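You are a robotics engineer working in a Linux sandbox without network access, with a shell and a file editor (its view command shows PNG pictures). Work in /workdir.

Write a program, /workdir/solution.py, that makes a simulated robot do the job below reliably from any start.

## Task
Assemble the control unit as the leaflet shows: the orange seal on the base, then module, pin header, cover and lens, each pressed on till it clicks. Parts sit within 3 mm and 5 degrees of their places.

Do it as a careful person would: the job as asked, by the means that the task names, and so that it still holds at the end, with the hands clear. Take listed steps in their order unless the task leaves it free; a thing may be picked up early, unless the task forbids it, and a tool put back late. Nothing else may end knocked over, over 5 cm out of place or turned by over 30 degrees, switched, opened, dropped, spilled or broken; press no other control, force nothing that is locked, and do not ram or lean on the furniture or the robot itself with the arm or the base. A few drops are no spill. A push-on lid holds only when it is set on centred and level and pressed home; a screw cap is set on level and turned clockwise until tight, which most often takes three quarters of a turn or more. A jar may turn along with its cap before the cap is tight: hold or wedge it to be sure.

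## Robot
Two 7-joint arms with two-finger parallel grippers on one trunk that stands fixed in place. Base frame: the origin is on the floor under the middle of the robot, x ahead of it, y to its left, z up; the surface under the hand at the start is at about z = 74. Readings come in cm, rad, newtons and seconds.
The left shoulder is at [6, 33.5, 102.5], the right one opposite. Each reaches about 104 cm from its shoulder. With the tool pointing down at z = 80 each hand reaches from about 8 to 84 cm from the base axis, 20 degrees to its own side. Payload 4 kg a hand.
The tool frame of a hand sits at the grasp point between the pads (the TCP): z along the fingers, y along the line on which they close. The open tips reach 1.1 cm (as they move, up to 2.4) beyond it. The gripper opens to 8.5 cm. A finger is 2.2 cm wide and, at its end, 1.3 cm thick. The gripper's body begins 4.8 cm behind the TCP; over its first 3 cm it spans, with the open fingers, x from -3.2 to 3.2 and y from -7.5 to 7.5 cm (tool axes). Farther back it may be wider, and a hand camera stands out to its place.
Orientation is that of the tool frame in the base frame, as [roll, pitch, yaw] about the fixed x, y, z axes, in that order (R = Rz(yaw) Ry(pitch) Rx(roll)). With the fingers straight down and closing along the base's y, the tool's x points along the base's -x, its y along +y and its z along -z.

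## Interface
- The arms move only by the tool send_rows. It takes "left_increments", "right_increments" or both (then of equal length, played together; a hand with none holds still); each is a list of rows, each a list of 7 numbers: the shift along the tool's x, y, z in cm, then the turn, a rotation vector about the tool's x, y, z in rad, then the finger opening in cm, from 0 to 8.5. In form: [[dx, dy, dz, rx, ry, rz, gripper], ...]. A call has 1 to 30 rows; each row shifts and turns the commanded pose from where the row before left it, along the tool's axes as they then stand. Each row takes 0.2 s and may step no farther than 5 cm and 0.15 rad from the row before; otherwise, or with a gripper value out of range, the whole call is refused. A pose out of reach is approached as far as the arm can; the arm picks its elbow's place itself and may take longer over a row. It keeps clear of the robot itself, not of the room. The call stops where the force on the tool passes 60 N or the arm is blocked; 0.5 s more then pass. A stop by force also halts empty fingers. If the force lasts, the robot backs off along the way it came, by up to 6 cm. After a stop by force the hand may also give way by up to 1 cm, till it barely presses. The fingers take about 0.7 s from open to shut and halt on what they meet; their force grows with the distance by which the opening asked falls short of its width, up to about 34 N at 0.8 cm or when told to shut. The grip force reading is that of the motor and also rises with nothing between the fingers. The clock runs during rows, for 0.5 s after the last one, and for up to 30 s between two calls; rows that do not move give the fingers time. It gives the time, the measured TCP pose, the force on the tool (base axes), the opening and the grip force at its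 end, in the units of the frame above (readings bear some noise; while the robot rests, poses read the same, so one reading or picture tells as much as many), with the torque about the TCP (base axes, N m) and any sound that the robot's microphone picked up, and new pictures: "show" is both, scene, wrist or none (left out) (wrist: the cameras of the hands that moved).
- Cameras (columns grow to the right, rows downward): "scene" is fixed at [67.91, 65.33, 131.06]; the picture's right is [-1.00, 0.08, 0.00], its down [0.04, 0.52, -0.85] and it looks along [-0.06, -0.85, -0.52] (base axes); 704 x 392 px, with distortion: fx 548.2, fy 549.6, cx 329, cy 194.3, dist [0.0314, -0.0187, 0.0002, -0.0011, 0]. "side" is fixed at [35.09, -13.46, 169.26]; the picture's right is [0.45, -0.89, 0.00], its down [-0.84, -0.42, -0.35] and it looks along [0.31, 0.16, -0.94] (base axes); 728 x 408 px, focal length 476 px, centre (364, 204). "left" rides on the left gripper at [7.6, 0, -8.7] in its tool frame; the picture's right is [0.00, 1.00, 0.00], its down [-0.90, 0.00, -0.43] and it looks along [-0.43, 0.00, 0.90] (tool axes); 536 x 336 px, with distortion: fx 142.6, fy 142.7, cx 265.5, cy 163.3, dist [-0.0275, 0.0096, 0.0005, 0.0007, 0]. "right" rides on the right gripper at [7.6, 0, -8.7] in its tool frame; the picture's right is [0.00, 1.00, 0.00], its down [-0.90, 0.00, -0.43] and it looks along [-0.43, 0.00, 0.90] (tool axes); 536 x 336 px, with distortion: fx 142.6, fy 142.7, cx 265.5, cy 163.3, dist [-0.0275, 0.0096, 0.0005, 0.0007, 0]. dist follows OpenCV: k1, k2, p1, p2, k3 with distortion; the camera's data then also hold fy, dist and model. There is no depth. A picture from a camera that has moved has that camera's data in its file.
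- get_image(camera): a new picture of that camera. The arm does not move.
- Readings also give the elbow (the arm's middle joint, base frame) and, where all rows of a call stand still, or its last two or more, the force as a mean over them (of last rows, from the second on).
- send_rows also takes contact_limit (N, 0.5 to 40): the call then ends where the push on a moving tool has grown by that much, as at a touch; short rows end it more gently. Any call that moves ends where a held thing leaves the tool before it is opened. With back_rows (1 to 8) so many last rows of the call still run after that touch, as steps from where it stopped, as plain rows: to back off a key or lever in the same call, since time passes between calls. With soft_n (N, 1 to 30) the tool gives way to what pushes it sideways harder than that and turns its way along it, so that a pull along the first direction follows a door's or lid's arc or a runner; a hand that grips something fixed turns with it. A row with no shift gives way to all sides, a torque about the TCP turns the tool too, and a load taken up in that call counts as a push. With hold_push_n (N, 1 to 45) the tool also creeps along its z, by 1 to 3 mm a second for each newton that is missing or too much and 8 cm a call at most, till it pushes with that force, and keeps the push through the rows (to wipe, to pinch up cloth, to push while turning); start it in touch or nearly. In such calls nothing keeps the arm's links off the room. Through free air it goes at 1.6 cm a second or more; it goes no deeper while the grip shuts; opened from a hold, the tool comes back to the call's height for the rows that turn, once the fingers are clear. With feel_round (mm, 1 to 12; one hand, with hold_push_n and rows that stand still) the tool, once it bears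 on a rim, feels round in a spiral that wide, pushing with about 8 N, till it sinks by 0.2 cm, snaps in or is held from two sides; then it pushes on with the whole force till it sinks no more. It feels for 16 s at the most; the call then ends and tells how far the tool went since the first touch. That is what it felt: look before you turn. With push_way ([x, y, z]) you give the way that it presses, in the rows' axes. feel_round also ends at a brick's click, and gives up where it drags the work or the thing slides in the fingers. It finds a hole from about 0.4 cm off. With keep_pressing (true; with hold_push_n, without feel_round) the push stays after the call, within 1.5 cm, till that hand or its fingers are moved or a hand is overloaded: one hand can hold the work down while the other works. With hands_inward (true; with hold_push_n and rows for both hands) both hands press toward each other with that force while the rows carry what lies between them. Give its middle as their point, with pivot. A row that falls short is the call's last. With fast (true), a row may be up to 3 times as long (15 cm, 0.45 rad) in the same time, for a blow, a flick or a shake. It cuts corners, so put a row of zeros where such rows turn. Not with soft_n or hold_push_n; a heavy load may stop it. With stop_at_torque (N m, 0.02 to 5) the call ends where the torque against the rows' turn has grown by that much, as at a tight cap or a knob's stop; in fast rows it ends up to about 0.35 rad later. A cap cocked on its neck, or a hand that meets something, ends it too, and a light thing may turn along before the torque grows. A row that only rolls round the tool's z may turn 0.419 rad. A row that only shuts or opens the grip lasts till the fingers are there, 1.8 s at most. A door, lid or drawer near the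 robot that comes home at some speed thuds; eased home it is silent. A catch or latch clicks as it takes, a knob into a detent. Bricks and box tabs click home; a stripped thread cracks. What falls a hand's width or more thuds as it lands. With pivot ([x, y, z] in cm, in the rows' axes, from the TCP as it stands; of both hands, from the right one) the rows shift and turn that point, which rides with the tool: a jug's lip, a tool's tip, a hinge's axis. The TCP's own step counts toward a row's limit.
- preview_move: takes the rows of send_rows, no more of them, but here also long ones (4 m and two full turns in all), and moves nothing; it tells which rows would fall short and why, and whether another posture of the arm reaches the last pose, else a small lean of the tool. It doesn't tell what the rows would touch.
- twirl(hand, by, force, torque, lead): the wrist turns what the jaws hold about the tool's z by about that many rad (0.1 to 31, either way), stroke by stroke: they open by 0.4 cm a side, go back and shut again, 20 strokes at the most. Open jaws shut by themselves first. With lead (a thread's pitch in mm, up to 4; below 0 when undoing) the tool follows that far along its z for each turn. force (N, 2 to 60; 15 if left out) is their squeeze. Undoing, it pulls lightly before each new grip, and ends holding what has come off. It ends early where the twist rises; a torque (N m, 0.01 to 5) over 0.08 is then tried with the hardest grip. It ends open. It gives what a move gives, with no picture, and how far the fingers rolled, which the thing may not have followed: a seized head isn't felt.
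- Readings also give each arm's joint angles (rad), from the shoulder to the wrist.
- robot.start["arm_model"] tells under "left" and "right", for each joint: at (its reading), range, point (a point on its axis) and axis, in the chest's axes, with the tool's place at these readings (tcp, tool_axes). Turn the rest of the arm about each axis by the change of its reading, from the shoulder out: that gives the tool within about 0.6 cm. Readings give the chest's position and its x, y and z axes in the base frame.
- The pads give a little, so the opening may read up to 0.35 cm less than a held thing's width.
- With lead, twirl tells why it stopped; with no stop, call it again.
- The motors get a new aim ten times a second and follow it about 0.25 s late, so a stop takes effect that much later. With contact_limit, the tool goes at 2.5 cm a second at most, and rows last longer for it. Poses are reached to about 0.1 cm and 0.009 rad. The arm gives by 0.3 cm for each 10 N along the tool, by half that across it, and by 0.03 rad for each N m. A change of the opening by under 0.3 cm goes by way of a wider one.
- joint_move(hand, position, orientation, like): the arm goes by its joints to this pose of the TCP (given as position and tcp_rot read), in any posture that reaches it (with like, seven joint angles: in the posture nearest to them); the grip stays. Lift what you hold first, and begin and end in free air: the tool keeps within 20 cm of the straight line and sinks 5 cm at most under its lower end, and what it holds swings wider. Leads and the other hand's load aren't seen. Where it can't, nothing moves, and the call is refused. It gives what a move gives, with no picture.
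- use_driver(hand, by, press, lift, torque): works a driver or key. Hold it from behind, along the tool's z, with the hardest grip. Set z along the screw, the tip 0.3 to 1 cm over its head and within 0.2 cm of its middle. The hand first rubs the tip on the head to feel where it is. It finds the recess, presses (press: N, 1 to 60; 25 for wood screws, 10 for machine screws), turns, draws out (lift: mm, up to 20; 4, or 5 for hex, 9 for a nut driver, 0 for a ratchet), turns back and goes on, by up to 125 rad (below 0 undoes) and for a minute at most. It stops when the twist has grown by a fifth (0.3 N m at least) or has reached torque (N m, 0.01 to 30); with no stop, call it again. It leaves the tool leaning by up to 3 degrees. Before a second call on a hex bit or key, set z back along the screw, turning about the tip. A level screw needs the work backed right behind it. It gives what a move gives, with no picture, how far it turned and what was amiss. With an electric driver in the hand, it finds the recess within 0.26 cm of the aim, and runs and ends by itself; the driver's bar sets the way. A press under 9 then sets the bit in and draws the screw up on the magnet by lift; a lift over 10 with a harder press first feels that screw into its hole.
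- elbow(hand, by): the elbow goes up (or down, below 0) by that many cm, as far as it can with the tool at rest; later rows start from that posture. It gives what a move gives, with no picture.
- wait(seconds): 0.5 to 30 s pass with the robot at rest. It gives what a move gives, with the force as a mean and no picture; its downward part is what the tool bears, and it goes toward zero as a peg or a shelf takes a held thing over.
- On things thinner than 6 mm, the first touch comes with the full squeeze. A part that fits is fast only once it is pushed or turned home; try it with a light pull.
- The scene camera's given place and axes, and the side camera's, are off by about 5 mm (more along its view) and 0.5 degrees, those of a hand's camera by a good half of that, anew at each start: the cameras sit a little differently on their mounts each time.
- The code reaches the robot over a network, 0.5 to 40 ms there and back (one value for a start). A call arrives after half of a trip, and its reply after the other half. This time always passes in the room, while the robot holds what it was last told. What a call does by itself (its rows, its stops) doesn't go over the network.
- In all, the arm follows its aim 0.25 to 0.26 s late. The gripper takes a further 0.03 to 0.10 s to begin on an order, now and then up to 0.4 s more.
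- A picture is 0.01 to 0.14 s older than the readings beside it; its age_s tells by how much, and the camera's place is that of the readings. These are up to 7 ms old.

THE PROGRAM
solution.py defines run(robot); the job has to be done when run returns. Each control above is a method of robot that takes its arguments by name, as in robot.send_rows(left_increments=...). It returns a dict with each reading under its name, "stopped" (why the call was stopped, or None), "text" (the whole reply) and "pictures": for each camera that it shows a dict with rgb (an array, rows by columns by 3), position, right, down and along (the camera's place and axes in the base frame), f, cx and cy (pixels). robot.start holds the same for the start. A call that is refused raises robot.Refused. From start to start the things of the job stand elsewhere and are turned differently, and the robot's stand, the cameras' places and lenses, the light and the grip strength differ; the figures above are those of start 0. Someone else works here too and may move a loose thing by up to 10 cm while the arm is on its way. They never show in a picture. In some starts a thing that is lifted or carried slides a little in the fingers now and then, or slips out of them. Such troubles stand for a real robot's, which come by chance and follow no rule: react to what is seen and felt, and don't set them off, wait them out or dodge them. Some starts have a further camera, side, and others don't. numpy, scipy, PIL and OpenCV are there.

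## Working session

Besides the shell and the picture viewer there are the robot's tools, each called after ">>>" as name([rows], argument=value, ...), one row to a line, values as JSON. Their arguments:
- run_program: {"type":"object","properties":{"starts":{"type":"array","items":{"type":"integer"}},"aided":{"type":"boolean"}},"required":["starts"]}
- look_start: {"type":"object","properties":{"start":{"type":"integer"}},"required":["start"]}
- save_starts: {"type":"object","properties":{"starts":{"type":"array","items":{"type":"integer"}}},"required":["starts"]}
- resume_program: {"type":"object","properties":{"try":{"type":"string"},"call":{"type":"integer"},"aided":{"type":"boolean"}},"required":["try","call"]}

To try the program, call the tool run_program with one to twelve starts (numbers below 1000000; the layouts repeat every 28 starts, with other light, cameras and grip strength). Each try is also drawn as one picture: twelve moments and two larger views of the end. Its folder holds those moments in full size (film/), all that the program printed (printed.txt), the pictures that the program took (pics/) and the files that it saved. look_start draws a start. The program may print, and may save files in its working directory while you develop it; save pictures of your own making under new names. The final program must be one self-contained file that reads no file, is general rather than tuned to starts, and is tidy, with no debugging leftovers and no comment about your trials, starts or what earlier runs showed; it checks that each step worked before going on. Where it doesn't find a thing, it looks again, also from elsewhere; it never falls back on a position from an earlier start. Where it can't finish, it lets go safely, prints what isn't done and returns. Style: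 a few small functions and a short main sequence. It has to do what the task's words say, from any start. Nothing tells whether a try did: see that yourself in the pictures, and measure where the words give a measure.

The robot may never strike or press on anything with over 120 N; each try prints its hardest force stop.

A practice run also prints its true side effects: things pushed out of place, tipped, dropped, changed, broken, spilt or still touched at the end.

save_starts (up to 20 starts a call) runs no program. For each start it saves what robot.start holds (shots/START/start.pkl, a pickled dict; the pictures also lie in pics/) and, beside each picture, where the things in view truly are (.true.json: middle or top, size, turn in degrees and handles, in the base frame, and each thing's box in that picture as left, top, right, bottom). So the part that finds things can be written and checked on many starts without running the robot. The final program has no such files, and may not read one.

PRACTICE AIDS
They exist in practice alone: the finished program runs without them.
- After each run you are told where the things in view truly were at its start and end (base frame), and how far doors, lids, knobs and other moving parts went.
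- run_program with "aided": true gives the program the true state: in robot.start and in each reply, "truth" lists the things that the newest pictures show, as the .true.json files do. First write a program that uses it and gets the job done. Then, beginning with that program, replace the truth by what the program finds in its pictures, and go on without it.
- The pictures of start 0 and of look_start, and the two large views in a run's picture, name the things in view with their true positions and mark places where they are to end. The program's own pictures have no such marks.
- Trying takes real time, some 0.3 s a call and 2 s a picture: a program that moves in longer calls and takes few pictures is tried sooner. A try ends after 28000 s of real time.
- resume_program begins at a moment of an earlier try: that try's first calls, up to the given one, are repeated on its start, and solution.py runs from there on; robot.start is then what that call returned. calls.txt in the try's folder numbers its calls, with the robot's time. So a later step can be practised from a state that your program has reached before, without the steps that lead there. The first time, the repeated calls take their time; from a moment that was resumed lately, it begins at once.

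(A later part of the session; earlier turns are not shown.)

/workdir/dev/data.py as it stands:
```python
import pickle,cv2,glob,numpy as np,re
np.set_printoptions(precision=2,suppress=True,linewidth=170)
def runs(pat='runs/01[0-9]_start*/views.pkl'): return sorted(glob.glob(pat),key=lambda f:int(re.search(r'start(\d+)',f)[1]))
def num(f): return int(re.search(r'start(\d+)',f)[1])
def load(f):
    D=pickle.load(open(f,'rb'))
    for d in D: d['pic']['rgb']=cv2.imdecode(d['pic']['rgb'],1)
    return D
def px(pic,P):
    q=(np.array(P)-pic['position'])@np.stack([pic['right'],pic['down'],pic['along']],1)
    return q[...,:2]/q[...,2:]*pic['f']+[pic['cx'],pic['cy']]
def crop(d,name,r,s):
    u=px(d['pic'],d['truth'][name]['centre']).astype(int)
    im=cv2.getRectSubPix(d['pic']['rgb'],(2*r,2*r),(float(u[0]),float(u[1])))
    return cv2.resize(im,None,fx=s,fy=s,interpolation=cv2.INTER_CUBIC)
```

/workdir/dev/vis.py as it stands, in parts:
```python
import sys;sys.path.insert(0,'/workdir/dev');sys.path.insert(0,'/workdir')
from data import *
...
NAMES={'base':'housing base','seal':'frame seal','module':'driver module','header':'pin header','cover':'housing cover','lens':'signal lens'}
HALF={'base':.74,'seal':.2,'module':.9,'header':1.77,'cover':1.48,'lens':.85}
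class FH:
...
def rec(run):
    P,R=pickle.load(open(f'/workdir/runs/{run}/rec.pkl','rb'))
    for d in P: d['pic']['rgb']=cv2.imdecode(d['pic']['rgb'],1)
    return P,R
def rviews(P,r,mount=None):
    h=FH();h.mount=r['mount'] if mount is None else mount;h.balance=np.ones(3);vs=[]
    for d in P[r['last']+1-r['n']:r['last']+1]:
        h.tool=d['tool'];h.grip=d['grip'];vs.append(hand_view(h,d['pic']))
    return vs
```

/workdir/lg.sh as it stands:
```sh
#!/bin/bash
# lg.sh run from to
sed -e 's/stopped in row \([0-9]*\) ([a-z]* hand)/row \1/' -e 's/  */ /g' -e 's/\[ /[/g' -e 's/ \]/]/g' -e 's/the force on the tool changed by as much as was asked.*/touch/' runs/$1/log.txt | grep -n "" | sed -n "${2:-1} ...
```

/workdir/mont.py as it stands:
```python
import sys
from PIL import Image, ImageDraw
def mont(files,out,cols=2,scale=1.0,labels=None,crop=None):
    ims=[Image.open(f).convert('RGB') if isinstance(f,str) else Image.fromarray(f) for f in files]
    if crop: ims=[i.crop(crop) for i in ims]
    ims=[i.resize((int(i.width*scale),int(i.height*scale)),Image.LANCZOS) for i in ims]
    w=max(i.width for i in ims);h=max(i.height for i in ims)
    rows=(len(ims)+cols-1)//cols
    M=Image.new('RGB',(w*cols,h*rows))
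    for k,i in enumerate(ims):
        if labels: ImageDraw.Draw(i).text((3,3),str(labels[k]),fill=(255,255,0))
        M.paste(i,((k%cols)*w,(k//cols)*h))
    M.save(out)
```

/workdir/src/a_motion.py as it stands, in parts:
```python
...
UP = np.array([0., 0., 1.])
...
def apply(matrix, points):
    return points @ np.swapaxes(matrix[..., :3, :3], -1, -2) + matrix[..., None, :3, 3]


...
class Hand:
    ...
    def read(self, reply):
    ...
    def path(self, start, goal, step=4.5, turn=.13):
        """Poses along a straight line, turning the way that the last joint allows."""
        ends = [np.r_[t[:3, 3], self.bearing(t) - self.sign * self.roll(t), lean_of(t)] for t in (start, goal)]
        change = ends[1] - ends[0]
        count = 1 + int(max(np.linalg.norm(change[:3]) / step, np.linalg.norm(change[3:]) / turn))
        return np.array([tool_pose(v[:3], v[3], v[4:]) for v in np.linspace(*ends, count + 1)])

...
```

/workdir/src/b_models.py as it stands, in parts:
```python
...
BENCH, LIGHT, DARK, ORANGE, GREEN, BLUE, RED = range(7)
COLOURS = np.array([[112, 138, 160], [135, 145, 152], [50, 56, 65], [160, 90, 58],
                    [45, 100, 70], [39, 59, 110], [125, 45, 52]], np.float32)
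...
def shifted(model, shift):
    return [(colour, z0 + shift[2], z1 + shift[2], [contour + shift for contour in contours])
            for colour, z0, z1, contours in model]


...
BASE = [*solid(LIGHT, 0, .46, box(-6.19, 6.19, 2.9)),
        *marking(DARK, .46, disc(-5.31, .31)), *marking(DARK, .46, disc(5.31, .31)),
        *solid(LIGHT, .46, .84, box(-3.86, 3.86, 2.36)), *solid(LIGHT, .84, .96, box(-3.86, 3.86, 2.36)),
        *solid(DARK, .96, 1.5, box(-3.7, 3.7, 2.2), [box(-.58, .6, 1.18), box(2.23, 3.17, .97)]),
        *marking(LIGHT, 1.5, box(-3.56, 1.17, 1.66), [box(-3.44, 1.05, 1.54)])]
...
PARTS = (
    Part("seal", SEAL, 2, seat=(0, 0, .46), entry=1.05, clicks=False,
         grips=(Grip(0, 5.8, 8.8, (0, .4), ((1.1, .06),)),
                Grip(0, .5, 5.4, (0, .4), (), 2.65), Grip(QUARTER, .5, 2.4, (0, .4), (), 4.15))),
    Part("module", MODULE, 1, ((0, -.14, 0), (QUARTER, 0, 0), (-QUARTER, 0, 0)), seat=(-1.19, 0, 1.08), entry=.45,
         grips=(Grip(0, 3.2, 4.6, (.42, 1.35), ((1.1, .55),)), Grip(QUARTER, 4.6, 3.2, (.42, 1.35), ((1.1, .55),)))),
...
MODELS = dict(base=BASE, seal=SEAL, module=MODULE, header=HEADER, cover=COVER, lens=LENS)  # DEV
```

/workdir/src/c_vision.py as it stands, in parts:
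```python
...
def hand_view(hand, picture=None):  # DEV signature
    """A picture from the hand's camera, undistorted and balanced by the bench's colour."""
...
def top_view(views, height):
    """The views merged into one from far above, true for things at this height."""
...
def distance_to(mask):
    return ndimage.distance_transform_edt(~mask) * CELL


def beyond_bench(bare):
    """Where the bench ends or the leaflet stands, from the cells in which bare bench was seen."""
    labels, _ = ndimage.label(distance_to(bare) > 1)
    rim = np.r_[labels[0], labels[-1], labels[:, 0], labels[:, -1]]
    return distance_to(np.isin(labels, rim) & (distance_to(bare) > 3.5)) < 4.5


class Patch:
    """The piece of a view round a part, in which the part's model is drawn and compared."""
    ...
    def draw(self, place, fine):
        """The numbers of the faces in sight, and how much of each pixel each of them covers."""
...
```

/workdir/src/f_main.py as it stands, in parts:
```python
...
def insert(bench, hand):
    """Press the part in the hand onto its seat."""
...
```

```bash
cd /workdir && n=$(grep -n "^locate  module" runs/015_start5/log.txt | head -1 | cut -d: -f1); ./lg.sh 015_start5 $n 400 | grep -v "locate base" | cut -c1-190
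```

```text
17:locate module l #25 at [64.22 -0.23 74.84] yaw 85 tilt 7.1 share [0.78 0.75 0.65] | err [-0.08 -0.03 0.03] yaw 0 true tilt 8
18:PLAN module cost 0.00 left width 4.6 hold [0. 0. 2.7] lean 7/0 roll -0.5/2.5 direct True [310s real]
19:hover module l #26 at [64.24 -0.22 74.87] yaw 85 tilt 7.1 share [0.75] | err [-0.06 -0.02 0.06] yaw 0 true tilt 8
20: took 4.60 [0. -0.01 0.] [-0.4 0.1 -0.2]
21: > left 259s [62.47 -1.88 82.5] row 9: the held thing left the tool
22:SETBACK the module has slipped out of the fingers
24:sits module r #29 at [49.29 -5.34 75.97] yaw -91 tilt 6.3 share [0.26 0.22 0.24] | err [-14.81 -5.04 1.16] yaw -170 true tilt 8 | vs expected [0.12 -0.11 -0.01] [-1.3 -6.2 2.2]
25:locate module r #32 at [64.06 -0.22 74.9] yaw 79 tilt 8.8 share [0.7 0.73 0.79] | err [-0.04 0.09 0.09] yaw -0 true tilt 8
26:PLAN module cost 0.47 left width 3.2 hold [0. 0. 2.89] lean 8/0 roll -2.0/0.9 direct True [403s real]
27:hover module l #33 at [64.02 -0.35 74.8] yaw 79 tilt 7.9 share [0.66] | err [-0.08 -0.05 -0.01] yaw -0 true tilt 8
28: took 3.20 [0.04 0.03 -0.09] [0.2 -0.5 0.7]
30:in hand module l #35 at [49.75 0.52 81.25] yaw -94 tilt 3.6 share [0.7] | err [-0.05 0.12 -0.16] yaw -0 true tilt 1 | vs expected [-0.14 -0.03 -0.55] [-0. 3.7 -0.]
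31:in hand module l #36 at [49.32 -5.42 77.28] yaw -94 tilt 0.7 share [0.56] | err [0.02 0.08 -0.13] yaw -1 true tilt 3 | vs expected [0.04 -0.03 -0.01] [0. -0.5 0.]
32:SETBACK the module has slipped out of the fingers
33: moved driver module [49.3, -5.5, 77.4] -> [49.4, -5.4, 76.1] -94.0 0
35:sits module r #39 at [49.34 -5.38 76.23] yaw -94 tilt 3.6 share [0.58 0.49 0.51] | err [-0.06 0.02 0.12] yaw -0 true tilt 0 | vs expected [0.03 -0.09 0.24] [-3.5 1. -0.8]
36:locate module r #42 at [49.34 -5.37 76.21] yaw -95 tilt 4.0 share [0.51 0.47 0.55] | err [-0.06 0.03 0.1] yaw -1 true tilt 0
37:PLAN module cost 0.00 left width 4.6 hold [0. 0. 2.7] lean 4/0 roll 2.5/2.5 direct True [522s real]
38:hover module l #43 at [49.36 -5.44 76.2] yaw -93 tilt 4.0 share [0.59] | err [-0.04 -0.04 0.09] yaw 1 true tilt 0
39: took 4.66 [-0.01 0.01 -0.02] [0.3 0.6 2.1]
41:in hand module l #45 at [56.22 -6.99 81.83] yaw -94 tilt 4.2 share [0.71] | err [-0.18 0.01 0.12] yaw 1 true tilt 5 | vs expected [0.02 -0.17 0.02] [-4.4 -0. 0.1]
42:in hand module l #46 at [49.58 -5.46 77.17] yaw -93 tilt 1.5 share [0.67] | err [-0.02 -0.06 -0.04] yaw 1 true tilt 9 | vs expected [0.01 0.26 -0.18] [1.4 -0. 0.]
43: > left 440s [49.11 -5.4 78.14] row 4: touch
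44: pushed [-0. 0.03 -0.19] 1.2 0 row 4: touch
46:in hand module l #48 at [56.29 -7.2 81.84] yaw -93 tilt 3.5 share [0.73] | err [-0.11 -0. 0.03] yaw 0 true tilt 5 | vs expected [0.01 -0.12 0.12] [-0.6 -0. 0.1]
47:in hand module l #49 at [49.41 -5.47 77.33] yaw -93 tilt 0.7 share [0.67] | err [0.01 0.03 -0.08] yaw 1 true tilt 7 | vs expected [0.01 0.02 -0.03] [0.4 -0. 0.]
48: > left 460s [49.11 -5.39 78.15] row 5: touch
49: pushed [-0.05 -0.01 -0.2] 1.3 0 row 5: touch
51:in hand module l #51 at [56.21 -6.75 81.93] yaw -92 tilt 3.7 share [0.73] | err [-0.09 -0.05 0.12] yaw 1 true tilt 4 | vs expected [0.01 -0.15 0.13] [-0.8 -0. 0.1]
52:in hand module l #52 at [49.38 -5.54 77.09] yaw -93 tilt 1.2 share [0.71] | err [0.08 -0.04 -0.12] yaw 0 true tilt 8 | vs expected [0.01 0.18 -0.13] [1.1 -0. 0.]
53: > left 481s [49.09 -5.39 78.16] row 3: touch
54: pushed [-0.07 -0.01 -0.21] 2.0 0 row 3: touch
55:SETBACK the module does not go home
56:in hand module l #53 at [56.46 3.1 80.14] yaw -62 tilt 8.4 share [0.76] | err [-0.04 -0.01 -0.07] yaw 1 true tilt 12 | vs expected [-0.02 -0.08 -0.01] [1.2 -0. 0.]
57: > left 493s [56.13 3.04 76.93] row 5: touch
58: pushed [0.07 -0.14 -0.18] 0.0 0 row 5: touch
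59: moved driver module [56.5, 3.1, 80.2] -> [56.5, 3.0, 74.8] -62.0 8
61:sits module r #56 at [49.24 -5.48 76.19] yaw -91 tilt 7.8 share [0.27 0.24 0.23] | err [-7.26 -8.48 1.38] yaw -29 true tilt 8 | vs expected [0.24 -0.05 0.21] [-2.2 -7.5 1.2]
62:locate module l #59 at [56.41 2.92 74.85] yaw -62 tilt 7.3 share [0.76 0.73 0.69] | err [-0.09 -0.08 0.04] yaw -0 true tilt 8
63:PLAN module cost 0.00 left width 3.2 hold [0. 0. 2.89] lean 8/0 roll 0.6/0.9 direct True [716s real]
64:hover module l #60 at [56.41 2.97 74.8] yaw -62 tilt 8.0 share [0.73] | err [-0.09 -0.03 -0.01] yaw -0 true tilt 8
65: took 3.22 [-0.05 -0.09 -0.04] [0.6 0.1 1.2]
67:in hand module l #62 at [49.65 0.55 81.56] yaw -94 tilt 2.7 share [0.61] | err [-0.05 0.05 -0.15] yaw 0 true tilt 0 | vs expected [-0.08 -0.05 -0.3] [0. 2.8 -0.]
68: > left 582s [49.02 -5.36 82.61] row 4: the held thing left the tool
69: > left 583s [49.01 -5.35 82.57] heard: thud | row 1: the held thing left the tool
70:SETBACK the module has slipped out of the fingers
71: moved driver module [49.7, 0.5, 81.7] -> [-29.0, -78.9, 0.8] 148.0 8
73:sits module r #65 at [49.26 -5.49 76.13] yaw -92 tilt 6.8 share [0.27 0.25 0.23] | err [78.26 73.41 75.32] yaw 120 true tilt 8 | vs expected [0.23 -0.02 0.16] [-1.3 -6.7 0.3]
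74:locate module r #68 at [48.8 -5.08 75.63] yaw 90 tilt 10.3 share [0.26 0.29 0.37] | err [77.8 73.82 74.82] yaw -58 true tilt 8
75:locate module r #71 at [82.97 -16.21 76.88] yaw 118 tilt 21.5 share [0.31 0.04 0.11] | err [111.97 62.69 76.07] yaw -30 true tilt 8
76:locate module r #80 at [55.24 -32.66 75.89] yaw -3 tilt 17.5 share [0.48 0.36 0.4] | err [84.24 46.24 75.08] yaw -151 true tilt 8
77:PLAN module cost 2.33 right width 4.6 hold [-0. -0.38 2.8] lean 25/6 roll 1.3/-0.6 direct True [872s real]
78:hover module r #81 at [55.51 -32.85 75.89] yaw 1 tilt 17.4 share [0.35] | err [84.51 46.05 75.08] yaw -147 true tilt 8
79: > right 717s [55.01 -32.97 78.09] row 2: the held thing left the tool
80: took 3.66 [-0.07 0.16 -0.31] [-0.6 0. 0.1]
81:SETBACK the fingers missed the module
82: moved housing cover [55.4, -29.9, 75.5] -> [56.9, -29.8, 75.5] -89.0 0
84:sits module r #84 at [49.23 -5.38 75.98] yaw -92 tilt 6.5 share [0.26 0.23 0.23] | err [78.23 73.52 75.17] yaw 120 true tilt 8 | vs expected [0.12 -0.03 0.] [-0.2 -6.5 0.8]
85: moved housing cover [56.9, -29.8, 75.5] -> [49.3, -26.6, 75.5] -90.0 0
86:locate module r #87 at [52.14 -30.82 79.12] yaw -15 tilt 88.5 share [0.09 0.45 -0.04] | err [81.14 48.09 78.32] yaw -163 true tilt 8
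87:locate module r #90 at [49.62 -29.49 75.71] yaw -180 tilt 20.4 share [0.3 0.35 0.51] | err [78.62 49.41 74.9] yaw 32 true tilt 8
88:PLAN module cost 2.06 left width 4.6 hold [0. 0.2 2.7] lean 20/0 roll 0.7/-0.7 direct True [966s real]
89:hover module l #91 at [49.66 -29.56 75.71] yaw -180 tilt 20.4 share [0.51] | err [78.66 49.33 74.9] yaw 32 true tilt 8
90: > left 797s [49.78 -28.85 78.42] row 7: touch
91:SETBACK something is in the way to the module
93:sits module r #94 at [49.3 -5.35 76.06] yaw -92 tilt 6.1 share [0.27 0.27 0.22] | err [78.3 73.54 75.25] yaw 120 true tilt 8 | vs expected [0.08 0. 0.08] [-2. -5.8 0.4]
94:locate module r #97 at [49.88 -29.43 75.8] yaw -179 tilt 15.5 share [0.48 0.34 0.29] | err [78.88 49.46 74.99] yaw 33 true tilt 8
95:PLAN module cost 2.12 right width 4.6 hold [0. 0.4 2.7] lean 16/0 roll 1.3/2.5 direct True [1039s real]
96:hover module r #98 at [49.91 -29.53 75.8] yaw -179 tilt 15.5 share [0.28] | err [78.91 49.37 74.99] yaw 33 true tilt 8
97: > right 856s [50.08 -29.21 78.73] row 7: touch
98:SETBACK something is in the way to the module
100:sits module r #101 at [49.27 -5.37 75.97] yaw -92 tilt 6.3 share [0.27 0.27 0.21] | err [78.27 73.52 75.16] yaw 120 true tilt 8 | vs expected [0.09 0.01 -0.01] [0.7 -6.3 0.9]
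101:locate module r #104 at [49.29 -29.47 75.71] yaw 1 tilt 18.1 share [0.41 0.37 0.35] | err [78.29 49.43 74.9] yaw -147 true tilt 8
102:PLAN module cost 2.10 right width 4.6 hold [-0. -0.4 2.7] lean 16/0 roll 1.3/-0.6 direct True [1100s real]
103:hover module r #105 at [49.35 -29.67 75.71] yaw 4 tilt 18.1 share [0.19] | err [78.35 49.22 74.9] yaw -144 true tilt 8
104:SETBACK the module is no longer where it was
106:sits module r #108 at [49.23 -5.36 75.93] yaw -92 tilt 5.0 share [0.27 0.26 0.23] | err [78.23 73.54 75.12] yaw 120 true tilt 8 | vs expected [0.07 -0.02 -0.05] [0.3 -4.9 1.1]
107:END real 1139s cpu 180s sim 936s pictures 109
```

```bash
cd /workdir && for s in 1 3 6; do echo "== $s"; n=$(grep -n "^locate  module" runs/015_start$s/log.txt | head -1 | cut -d: -f1); ./lg.sh 015_start$s $n 400 | grep -v "locate base" | head -12; done; echo; grep -h "cover" runs/015_start1/log.txt | head -8 | cut -c1-170
```

```text
== 1
17:locate module l #25 at [63.38 4.78 74.88] yaw -54 tilt 7.5 share [0.75 0.81 0.71] | err [0.08 0.08 0.07] yaw -0 true tilt 8
18:PLAN module cost 0.00 left width 3.2 hold [0. 0. 2.89] lean 8/0 roll 0.5/1.3 direct True [293s real]
19:hover module l #26 at [63.36 4.81 74.81] yaw -55 tilt 8.0 share [0.79] | err [0.06 0.11 -0.] yaw -1 true tilt 8
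20: took 3.21 [0.05 -0.05 -0.1] [0.7 0.4 0.4]
22:in hand module l #28 at [59.73 -2.42 81.57] yaw -113 tilt 2.5 share [0.75] | err [0.03 0.18 -0.14] yaw 0 true tilt 1 | vs expected [-0.24 -0.02 -0.26] [0. 2.6 -0.]
23:in hand module l #29 at [57.15 -7.75 77.2] yaw -112 tilt 1.3 share [0.63] | err [0.15 0.25 -0.21] yaw -0 true tilt 3 | vs expected [-0.09 -0.01 -0.04] [0. 1.2 -0.]
24: > left 267s [57.27 -7.84 78.16] row 6: touch
25: pushed [-0.09 -0.02 0.07] 0.9 0 row 6: touch
27:in hand module l #31 at [59.87 -2.24 81.43] yaw -114 tilt 2.3 share [0.75] | err [0.07 0.26 -0.18] yaw -0 true tilt 1 | vs expected [-0.01 -0.03 0.] [0. -0.2 -0.]
28:in hand module l #32 at [57.23 -7.87 77.3] yaw -112 tilt 1.3 share [0.63] | err [0.13 0.33 -0.21] yaw -0 true tilt 3 | vs expected [-0.12 -0.01 -0.07] [0. 1.3 0.]
29: > left 286s [57.23 -7.86 78.18] row 6: touch
30: pushed [-0.06 -0.01 0.06] 1.6 0 row 6: touch
== 3
26:locate module l #35 at [48.98 2.18 74.89] yaw -27 tilt 7.1 share [0.77 0.78 0.79] | err [-0.02 -0.03 0.08] yaw 0 true tilt 8
27:PLAN module cost 0.00 left width 3.2 hold [0. 0. 2.89] lean 8/0 roll -0.2/-1.0 direct True [404s real]
28:hover module l #36 at [48.92 2.18 74.79] yaw -26 tilt 8.1 share [0.8] | err [-0.07 -0.02 -0.02] yaw 1 true tilt 8
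29: took 3.19 [-0.02 0.05 -0.03] [-0.7 1.1 0.2]
31:in hand module l #38 at [38.6 -24.2 81.39] yaw 1 tilt 1.7 share [0.73] | err [-0.3 -0. -0.32] yaw 0 true tilt 1 | vs expected [-0.29 -0.01 -0.3] [0. 1.8 -0.]
32:in hand module l #39 at [44.68 -24.1 77.42] yaw 1 tilt 0.7 share [0.61] | err [-0.22 -0. -0.29] yaw -0 true tilt 2 | vs expected [0.05 -0.01 0.05] [0. -0.7 0.]
33: > left 369s [44.83 -24.1 78.37] row 7: touch
34: pushed [0.05 0.09 -0.11] 2.0 0 row 7: touch
36:in hand module l #41 at [38.48 -24.21 81.45] yaw 2 tilt 2.1 share [0.76] | err [-0.32 -0.01 -0.36] yaw -0 true tilt 0 | vs expected [-0.01 -0.01 -0.04] [0. 0.1 -0.]
37:in hand module l #42 at [44.62 -24.04 77.4] yaw 1 tilt 0.9 share [0.6] | err [-0.28 -0.04 -0.31] yaw 0 true tilt 2 | vs expected [0.06 -0. 0.01] [0. -0.9 0.]
38: > left 389s [44.8 -24.11 78.38] row 5: touch
39: pushed [0.01 0.11 -0.12] 2.3 0 row 5: touch
== 6
14:locate module l #22 at [49.28 11.43 74.84] yaw 90 tilt 6.6 share [0.78 0.81 0.75] | err [-0.02 0.13 0.03] yaw -1 true tilt 8
15:PLAN module cost 0.00 left width 4.6 hold [0. 0. 2.7] lean 7/0 roll 2.6/1.0 direct True [274s real]
16:hover module l #23 at [49.24 11.41 74.87] yaw 91 tilt 6.6 share [0.79] | err [-0.06 0.11 0.06] yaw -0 true tilt 8
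17: took 4.61 [-0.02 0.01 -0.03] [-0.4 -0.2 0.1]
19:in hand module l #25 at [58.31 2.06 81.29] yaw 177 tilt 3.7 share [0.43] | err [0.01 0.36 -0.32] yaw -0 true tilt 3 | vs expected [0. -0.23 -0.52] [4. -0. -0.]
20:in hand module l #26 at [59.1 -5.17 77.45] yaw 177 tilt 5.1 share [0.35] | err [0. 0.23 -0.26] yaw -0 true tilt 1 | vs expected [0.01 0.18 0.03] [5. 0. -0.]
21: > left 254s [59.05 -5.68 78.17] row 6: touch
22: pushed [0.01 -0.02 0.04] 0.7 0 row 6: touch
24:in hand module l #28 at [57.91 2.17 81.57] yaw 180 tilt 5.4 share [0.43] | err [0.01 0.27 -0.24] yaw -0 true tilt 3 | vs expected [-0. -0.13 -0.05] [-3.7 -0. -0.]
25:in hand module l #29 at [59.08 -5.36 77.41] yaw 176 tilt 3.0 share [0.38] | err [-0.02 0.24 -0.2] yaw -0 true tilt 2 | vs expected [0. 0.12 0.08] [3. 0. 0.]
26: > left 273s [59.11 -5.77 78.17] row 6: touch
27: pushed [0.02 -0.08 0.02] 2.7 0 row 6: touch

locate  cover  r #56 at [91.68 -7.26 76.67] yaw 11 tilt 1.2 share [0.02 0.02 0.01] | err [ 43.48 -14.36   1.18] yaw 150 true tilt 0
locate  cover  r #59 at [99.83 -4.83 75.44] yaw 44 tilt 4.8 share [-0.   -0.01  0.06] | err [ 51.63 -11.93  -0.06] yaw -177 true tilt 0
locate  cover  r #68 at [93.29 -7.09 76.94] yaw 14 tilt 3.4 share [0.04 0.01 0.04] | err [ 45.09 -14.19   1.45] yaw 153 true tilt 0
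locate  cover  r #71 at [92.66 -4.6  76.47] yaw 14 tilt 5.7 share [0.03 0.03 0.03] | err [ 44.46 -11.7    0.98] yaw 153 true tilt 0
locate  cover  l #74 at [89.52  4.51 76.31] yaw -75 tilt 9.5 share [0.12 0.02 0.  ] | err [41.32 -2.59  0.81] yaw 64 true tilt 0
locate  cover  r #83 at [89.81 -2.83 79.  ] yaw 104 tilt 2.4 share [-0.01  0.04  0.06] | err [41.61 -9.93  3.51] yaw -117 true tilt 0
locate  cover  r #86 at [92.28 -8.13 78.85] yaw -62 tilt 8.7 share [0.05 0.03 0.05] | err [ 44.08 -15.24   3.36] yaw 77 true tilt 0
locate  cover  r #89 at [92.44 -4.43 76.67] yaw 12 tilt 5.1 share [0.02 0.02 0.03] | err [ 44.24 -11.53   1.17] yaw 151 true tilt 0
```

```bash
cd /workdir && cat > dev/inhand.py <<'E'
import sys;sys.path.insert(0,'/workdir/dev')
from vis import *
np.set_printoptions(precision=2,suppress=True,linewidth=170)
for run in sys.argv[1:]:
    P,R=pickle.load(open(f'/workdir/runs/{run}/rec.pkl','rb'));print('==',run);line=''
    for r in R:
        if r['tag']=='hover':
            if line: print(line)
            line='%-6s'%r['part'];first=None
        if r['tag']=='in hand':
            d=P[r['last']];t=d['truth'].get(NAMES[r['part']]);inv=np.linalg.inv(d['tool'])
            c=apply(inv,np.array([t['centre']]))[0]
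            if first is None: first=apply(inv@r['expected'],HALF[r['part']]*UP[None])[0]
            line+=' '+','.join('%.0f'%(10*v) for v in (c-first)).replace('-0','0')
    print(line)
E
python3 dev/inhand.py 015_start{0,1,2,3,4,5,6,8,13,26} | grep -v '^[a-z]* *$'
```

```text
== 015_start0
module 2,0,-1 1,0,0 1,0,0 2,0,0 2,0,1 1,0,0 1,0,0
module 0,0,0 0,0,1 0,0,3 0,0,4 0,0,4 0,0,4 0,0,4
module 0,0,0 1,0,0 1,1,0 0,-1,0 0,0,-1 0,0,-1 0,0,-1
module 1,0,-1 1,0,-1 2,0,-1 1,0,0 1,0,-1 1,0,0
module 2,0,0 2,0,1 3,1,1 2,0,1 3,0,0 2,0,0 2,0,1
module 0,-1,1 1,0,0 1,0,0 0,0,0 0,0,3 0,0,6
module 1,0,-1 1,0,-1 1,0,-1 1,0,-1 1,1,0 1,0,0 1,0,0
module 0,0,0 0,0,0 -1,0,0 0,0,0 -1,0,0 -1,0,0 -1,1,3
== 015_start1
seal   1,0,0 1,0,0
module 0,0,1 0,1,1 1,0,1 1,0,1 0,0,1 0,0,1 0,0,1
module 1,0,1 1,0,1
header 0,0,1 0,0,1
== 015_start2
seal   1,0,0
seal   -1,0,-1
seal   -1,0,0
seal   0,0,0 -1,0,0
module 0,0,1 0,0,0 0,0,1 0,0,0 0,0,0 0,0,0
header 1,0,-1 0,0,0
cover  0,0,0 0,0,0
lens   -1,0,0 0,0,-1 -1,0,-1 0,0,-1 -1,0,-1 0,0,-1 -1,0,0
== 015_start3
seal   1,0,-1 1,0,-1
module 0,0,0 0,0,0 0,0,0 1,0,0 0,0,1 1,0,0 0,0,1
module -2,1,1 -2,0,1 -1,0,1 -1,0,0 -2,0,0 -2,0,0 -1,0,1
module 1,0,0 0,0,0 1,0,0 1,0,0 0,0,0 0,0,0 1,0,0
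module -1,0,0 0,0,0 0,0,0 0,0,0
header 0,0,0 0,0,0
cover  0,0,0 0,0,1
lens   1,0,-1 0,0,-2 1,0,-2 1,0,-1 0,0,-1 0,0,-1 1,0,-1
== 015_start4
seal   1,1,2 1,0,2
module -1,0,-1 0,0,0 0,0,0 0,0,0 0,0,0 -1,0,-1
header 0,0,0 0,0,0
cover  -1,0,0 -1,0,-1
lens   1,0,0 1,0,0
== 015_start5
seal   0,0,0 -1,0,0
module 0,0,4 0,1,4
module -1,0,1 -1,0,1 -1,0,1 -1,-1,1 -1,0,2 -1,0,1 -1,-1,1
module 0,0,2
== 015_start6
module 1,0,2 0,0,2 0,0,3 0,0,2 1,0,3 0,0,3 0,0,2
module 1,0,0 1,0,0 1,0,1 1,0,1 1,1,0 1,0,0 1,0,1
module 1,1,-1 0,0,-1 1,0,-1 1,0,-1 0,0,-2 0,0,-1 0,0,-3
module 0,0,1 0,0,0 0,0,1 0,-1,0 0,0,3 0,0,4
header 0,0,1 1,0,0
cover  -1,1,0 0,0,0
lens   0,0,0 0,0,0 0,0,0 0,0,0 -1,0,0 0,0,0 0,0,0
== 015_start8
seal   -1,0,-1
seal   1,0,0 1,0,-1
module -1,0,3 -2,0,2
header 0,0,0 0,0,1
cover  0,-1,1 0,0,0
lens   1,0,0 1,0,0 1,0,-1 1,0,-1 1,0,-1 1,0,0 1,0,0
== 015_start13
seal   1,-1,0 1,0,0
module 1,0,0 0,0,-1
header 1,0,0 0,-1,-1
cover  1,0,0 1,0,-1
lens   -1,0,-1 0,0,-1 0,0,0 0,0,0 0,0,0 -1,0,0 0,0,-1
== 015_start26
seal   0,0,0 0,0,0
seal   0,0,0 0,0,0
module 0,0,3 0,0,4
header 0,0,0 1,0,0 0,0,1 0,0,0 0,0,0 0,0,0 1,0,0
header 0,0,0 0,0,0 0,0,0 0,0,-1 0,0,-1 0,0,0 7,-1,0
header 1,0,-1 1,0,-1
cover  -1,0,3 -1,0,2
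```

```bash
cd /workdir && for s in 13 26; do echo "== $s"; n=$(grep -n "^locate  header" runs/015_start$s/log.txt | head -1 | cut -d: -f1); ./lg.sh 015_start$s $n 400 | grep -v "locate base" | head -22 | cut -c1-175; done
cat > /tmp/a.py <<'E'
import sys;sys.path.insert(0,'/workdir/dev')
from vis import *
exec(open('/workdir/src/d_bench.py').read())
P,R=rec('015_start1')
vs=[]
for d in P[:6]:
    h=FH();h.balance=np.ones(3);h.tool=d['tool'];vs.append(hand_view(h,d['pic']))
top=top_view(vs,74.0);bare=top.evidence[BENCH]>0
bey=distance_to(~beyond_bench(bare))
im=COLOURS[top.evidence.argmax(0)].astype(np.uint8);im2=im.copy();im2[bey>=2]//=3
mont([v.rgb.clip(0,255).astype(np.uint8) for v in vs]+[im[::-1,::-1].copy(),im2[::-1,::-1].copy()],'pics/m.png',3)
E
python3 /tmp/a.py
```

```text
== 13
27:locate header l #32 at [70.1 1.52 74.63] yaw -17 tilt 89.5 share [0.9 0.83 0.91] | err [0.1 -0.07 -0.07] yaw 70 true tilt 90
28:PLAN header cost 2.06 right width 2.8 hold [1.4 0. 3.61] lean 65/25 roll 1.4/2.8 direct True [391s real]
29: moved pin header [70.0, 1.6, 74.7] -> [60.2, -0.3, 74.7] 100.0 90
30:hover header r #33 at [70.09 1.78 74.75] yaw -15 tilt 89.6 share [0.63] | err [9.89 2.09 0.05] yaw 65 true tilt 90
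31: took 1.81 [-0. -0.03 -0.04] [0.7 -0.2 -0.4]
32:SETBACK the fingers missed the header
34:sits header r #36 at [60.37 -6.93 76.04] yaw 11 tilt 0.1 share [0.34 0.23 0.17] | err [0.17 -6.63 1.33] yaw -89 true tilt 90 | vs expected [0.18 -0.03 -0.82] [-0.1 -0. 0.2]
35:locate header l #39 at [67.36 4.66 73.93] yaw 46 tilt 99.1 share [0.5 0.48 0.6] | err [7.16 4.97 -0.77] yaw -54 true tilt 90
36:PLAN header cost 2.70 right width 2.8 hold [-2.07 0. 3.32] lean 48/52 roll -1.9/-0.5 direct True [492s real]
37:hover header r #40 at [67.18 5.16 75.04] yaw 47 tilt 99.0 share [0.5] | err [6.98 5.47 0.34] yaw -53 true tilt 90
38: took 1.81 [0.01 -0. 0.03] [-0.1 0.5 0.7]
39:SETBACK the fingers missed the header
41:sits header r #43 at [60.38 -6.94 76.03] yaw 11 tilt 0.1 share [0.16 0.26 0.35] | err [0.18 -6.64 1.32] yaw -89 true tilt 90 | vs expected [0.19 -0.04 -0.84] [-0.1 -0.1 0.1
42:locate header l #46 at [64.35 3.09 79.15] yaw 48 tilt 1.8 share [-0.86 0.54 0.04] | err [4.15 3.39 4.44] yaw -52 true tilt 90
43:locate header r #49 at [60.15 -0.43 74.66] yaw 13 tilt 90.0 share [0.91 0.9 0.92] | err [-0.06 -0.12 -0.04] yaw -87 true tilt 90
44:PLAN header cost 1.92 right width 2.8 hold [-1.87 0. 3.32] lean 38/52 roll -1.6/-0.4 direct True [619s real]
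45:hover header r #50 at [60.15 -0.3 74.68] yaw -119 tilt 89.9 share [0.89] | err [-0.06 0.01 -0.02] yaw -39 true tilt 90
46: took 2.82 [-0.01 -0.03 0.01] [-0.5 -0.4 -0.5]
48:in hand header r #52 at [50.37 -7.67 81.34] yaw 2 tilt 51.6 share [0.79] | err [-0.14 0.03 -0.07] yaw -0 true tilt 52 | vs expected [0.01 -0.01 -0.08] [0. -0.2 -0.]
49:in hand header r #53 at [60.15 -6.94 78.2] yaw 11 tilt 0.9 share [0.54] | err [0.05 -0.04 -0.01] yaw 0 true tilt 0 | vs expected [-0.04 -0. 0.04] [0. 0.9 0.]
50: > right 514s [58.37 -7.27 78.35] heard: snap | row 4: touch
51: pushed [-0.05 -0.02 0.03] 0.4 1 row 4: touch
== 26
66:locate header l #75 at [82.11 5.67 75.76] yaw 143 tilt 0.5 share [0.92 0.88 0.84] | err [0.11 -0.03 -0.05] yaw -0 true tilt 0
67:PLAN header cost 1.48 right width 1.4 hold [-0. -1.12 4.58] lean 33/33 roll 0.6/-1.5 direct True [773s real]
68:hover header r #76 at [82.01 5.68 75.78] yaw 142 tilt 0.0 share [0.72] | err [0.01 -0.02 -0.03] yaw -1 true tilt 0
69: took 1.41 [-0.02 -0. -0.01] [0. 0. 0.1]
71:in hand header r #78 at [71.29 -6.58 81.12] yaw -161 tilt 31.3 share [0.55] | err [-0.01 0.02 -0.19] yaw -0 true tilt 33 | vs expected [-0. 0.17 -0.18] [2. -0. 0.]
72:in hand header r #79 at [76.4 -12.82 78.63] yaw -147 tilt 10.6 share [0.37] | err [0.3 -0.52 0.32] yaw -0 true tilt 2 | vs expected [-0. 0.9 0.59] [10.6 -0. 0.]
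73: > right 719s [75.54 -11.34 80.15] row 5: touch
74: pushed [0.33 -0.03 -0.47] 0.9 1 row 5: touch
76:in hand header r #81 at [71.21 -7.28 81.33] yaw -157 tilt 6.9 share [0.5] | err [0.3 -0.68 -0.08] yaw -0 true tilt 33 | vs expected [-0. 0.39 -0.07] [13.3 -0. -0.]
77:in hand header r #82 at [76.19 -12.35 78.28] yaw -147 tilt 8.8 share [0.3] | err [0.49 -0.75 -0.03] yaw -0 true tilt 26 | vs expected [-0. 0.45 0.04] [8.9 -0. 0.]
78: > right 731s [75.86 -12.13 80.98] right hand out of reach, approached as far as the arm can: row 1 (row 1: joint 4 at its end (1 is at the shoulder); short by 0.4 cm and 0
79: > right 736s [75.81 -12.11 80.4] right hand out of reach, approached as far as the arm can: row 4 (row 4: joint 4 at its end (1 is at the shoulder); short by 0.3 cm and 0.
80: pushed [-0.07 0.16 -0.45] 1.5 1 None
82:in hand header r #84 at [70. -8.19 81.35] yaw -147 tilt 7.4 share [0.54] | err [0.4 -0.69 -0.16] yaw 0 true tilt 33 | vs expected [-0. 0.11 -0.02] [5.5 -0. 0.]
83: > right 745s [74.55 -11.27 84.41] right hand out of reach, approached as far as the arm can: row 5 (row 5: joint 4 at its end (1 is at the shoulder); short by 2.0 cm and 0
84: > right 746s [74.56 -11.35 84.44] right hand out of reach, approached as far as the arm can: row 2 (row 2: joint 4 at its end (1 is at the shoulder); short by 1.9 cm and 0
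85: > right 747s [74.71 -11.52 84.41] right hand out of reach, approached as far as the arm can: row 2 (row 2: joint 4 at its end (1 is at the shoulder); short by 1.8 cm and 0
86: > right 749s [74.96 -11.84 83.41] right hand out of reach, approached as far as the arm can: row 3 (row 3: joint 4 at its end (1 is at the shoulder); short by 0.7 cm and 0
87:in hand header r #85 at [74.65 -11.27 79.99] yaw -147 tilt 11.8 share [0.58] | err [0.15 -0.17 -0.52] yaw 0 true tilt 37 | vs expected [0. -0.94 -0.22] [-12.9 0. -0.]
88: pushed [0.02 -0.05 0.08] 7.6 1 None
89:SETBACK the header does not go home
90:in hand header r #86 at [60.53 -2.23 81.43] yaw 33 tilt 4.3 share [0.53] | err [-0.17 0.17 -0.38] yaw -0 true tilt 24 | vs expected [0. 0.14 0.15] [4.4 0. 0.]
```

View /workdir/pics/m.png

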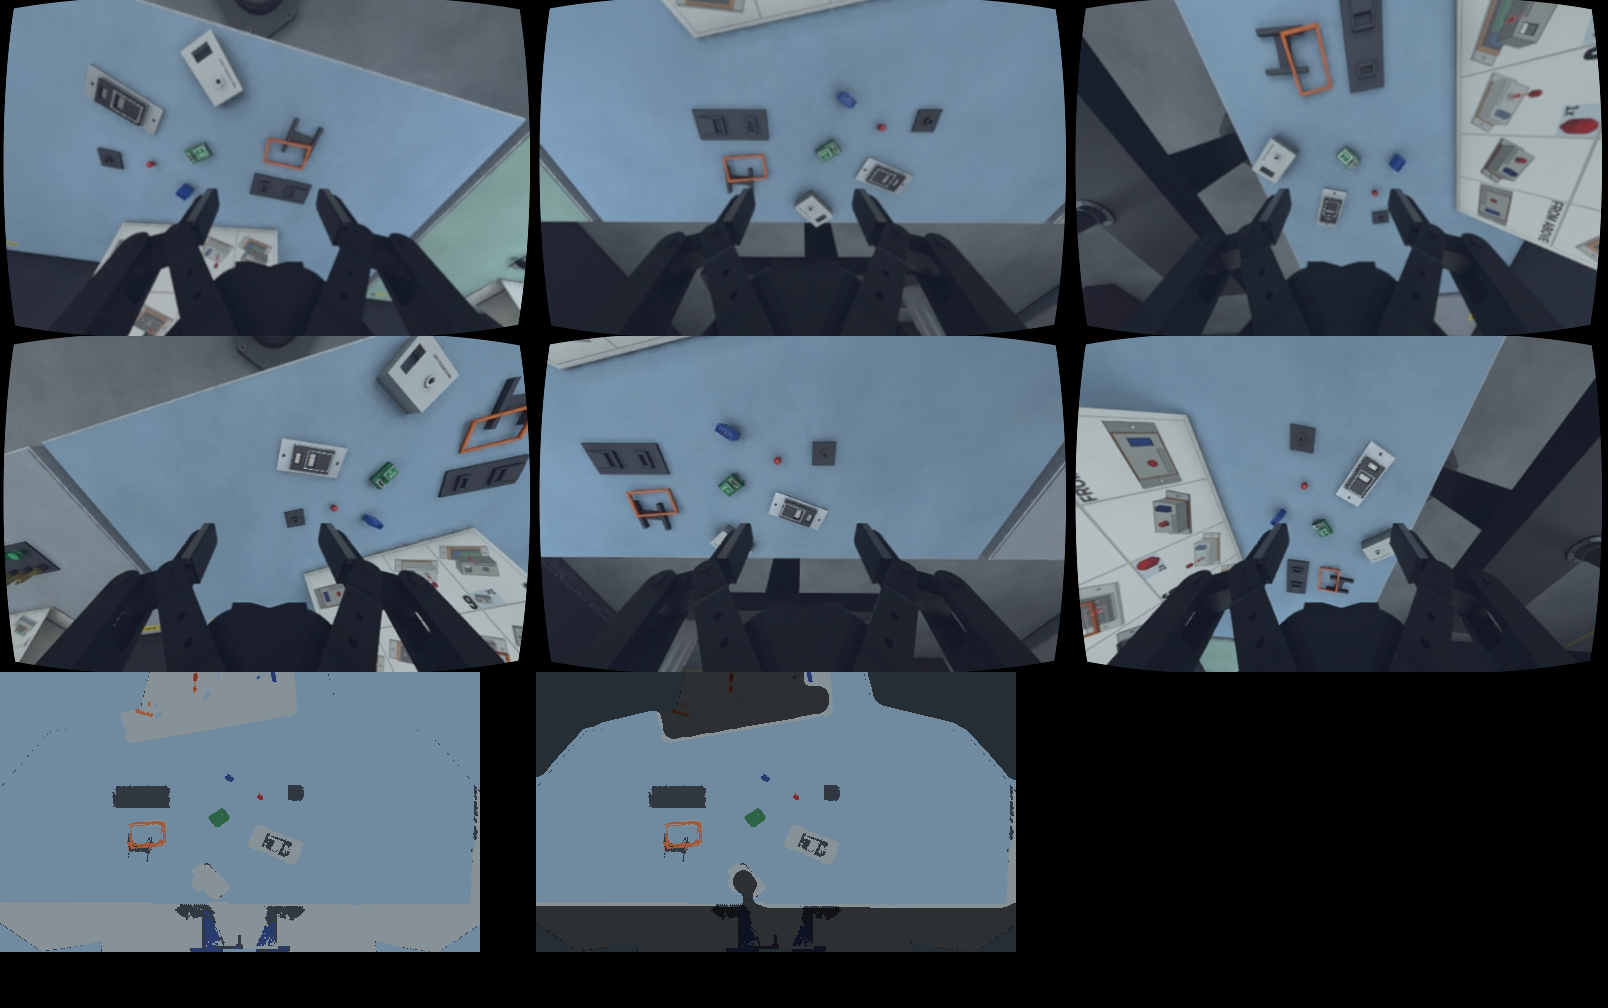

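```bash
cd /workdir && cat > /tmp/a.py <<'E'
import sys;sys.path.insert(0,'/workdir/dev')
from vis import *
import collections
np.set_printoptions(precision=2,suppress=True,linewidth=170)
out=collections.defaultdict(list)
def unit(n):
    parts=PARTS[:n];hid='module' if n>3 else None
    return BASE+[f for p in parts if p.name!=hid for f in shifted(p.model,p.seat)]
def colour(view,model,place):
    p=Patch(view,model,place,4);faces,cover=p.draw(place,2);cl=p.colours[faces]
    tot=collections.Counter()
    for c,m in zip(cl,cover): tot[c]+=m.sum()
    main=max(tot,key=tot.get);m=cover[cl==main].sum(0)
    return (m*(view.classes[p.box]==main)).sum()/max(m.sum(),1)
for s in (0,1,2,3,4,5,6,8,13,26):
    P,R=rec(f'015_start{s}')
    seen=collections.Counter()
    for r in R:
        if r['tag']=='in hand': continue
        n=r['part'];t=P[r['last']]['truth'].get(NAMES[n])
        err=np.linalg.norm(apply(r['place'],HALF[n]*UP[None])[0]-t['centre'])
        key=(r['tag'],n,bool(err<.5));seen[key]+=1
        if seen[key]>(3 if key[2] else 5): continue
        vs=rviews(P,r);model=unit(r['fitted']) if n=='base' else MODELS[n]
        out[key].append((np.median(r['shares']),np.median([colour(v,model,r['place']) for v in vs]),s,r['last']))
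for k in sorted(out):
    a=np.array(out[k]);print(k,len(a),'share',np.percentile(a[:,0],[0,10,50,100]),'colour',np.percentile(a[:,1],[0,10,50,90,100]), 'worst',a[(a[:,1].argmin() if k[2] else a[:,1].argmax()),2:])
E
python3 /tmp/a.py
```

```text
('hover', 'cover', True) 7 share [0.8  0.81 0.85 0.9 ] colour [0.96 0.96 0.97 0.98 0.99] worst [ 2. 78.]
('hover', 'header', False) 2 share [0.5  0.52 0.57 0.63] colour [0. 0. 0. 0. 0.] worst [13. 40.]
('hover', 'header', True) 10 share [0.72 0.8  0.86 0.94] colour [0.86 0.87 0.94 0.96 0.96] worst [ 3. 97.]
('hover', 'lens', True) 7 share [0.92 0.94 0.96 0.97] colour [0.92 0.93 0.95 0.98 1.  ] worst [  3. 111.]
('hover', 'module', False) 4 share [0.19 0.22 0.31 0.51] colour [0. 0. 0. 0. 0.] worst [ 5. 81.]
('hover', 'module', True) 19 share [0.59 0.65 0.76 0.82] colour [0.82 0.87 0.94 0.97 0.98] worst [ 6. 40.]
('hover', 'seal', True) 16 share [0.73 0.83 0.91 0.95] colour [0.92 0.94 0.97 0.98 0.99] worst [ 3. 26.]
('locate', 'base', False) 1 share [0.06 0.06 0.06 0.06] colour [0.35 0.35 0.35 0.35 0.35] worst [0. 9.]
('locate', 'base', True) 30 share [0.62 0.66 0.77 0.86] colour [0.9  0.91 0.96 0.99 1.  ] worst [ 5. 17.]
('locate', 'cover', False) 5 share [-0.    0.01  0.02  0.04] colour [0.   0.01 0.04 0.39 0.62] worst [ 1. 74.]
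('locate', 'cover', True) 7 share [0.84 0.84 0.86 0.9 ] colour [0.95 0.95 0.96 0.97 0.98] worst [ 4. 48.]
('locate', 'header', False) 2 share [0.04 0.08 0.27 0.5 ] colour [0. 0. 0. 0. 0.] worst [13. 39.]
('locate', 'header', True) 11 share [0.83 0.84 0.89 0.93] colour [0.87 0.88 0.9  0.93 0.94] worst [ 2. 70.]
('locate', 'lens', True) 7 share [0.95 0.95 0.95 0.96] colour [0.93 0.94 0.96 0.98 0.98] worst [  3. 110.]
('locate', 'module', False) 6 share [0.09 0.1  0.21 0.4 ] colour [0.   0.   0.   0.03 0.07] worst [ 4. 25.]
('locate', 'module', True) 19 share [0.51 0.72 0.75 0.79] colour [0.9  0.91 0.95 0.96 0.97] worst [ 1. 42.]
('locate', 'seal', False) 3 share [0.09 0.1  0.15 0.22] colour [0.16 0.16 0.16 0.38 0.43] worst [26. 55.]
('locate', 'seal', True) 16 share [0.71 0.85 0.91 0.94] colour [0.92 0.94 0.96 0.98 0.98] worst [ 3. 25.]
('sits', 'cover', False) 5 share [0.14 0.14 0.14 0.15] colour [0.14 0.14 0.15 0.16 0.16] worst [  1. 233.]
('sits', 'header', False) 4 share [0.13 0.13 0.18 0.26] colour [0. 0. 0. 0. 0.] worst [13. 36.]
('sits', 'lens', False) 6 share [0.55 0.57 0.61 0.73] colour [0. 0. 0. 0. 0.] worst [ 2. 98.]
('sits', 'module', False) 17 share [0.22 0.24 0.28 0.5 ] colour [0. 0. 0. 0. 0.] worst [ 0. 39.]
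('sits', 'module', True) 2 share [0.51 0.51 0.51 0.51] colour [0.92 0.92 0.93 0.95 0.95] worst [ 5. 39.]
('sits', 'seal', False) 8 share [0.19 0.25 0.43 0.5 ] colour [0.   0.   0.   0.06 0.07] worst [ 0. 22.]
('sits', 'seal', True) 11 share [0.52 0.59 0.65 0.76] colour [0.83 0.86 0.9  0.95 0.95] worst [ 4. 22.]
```

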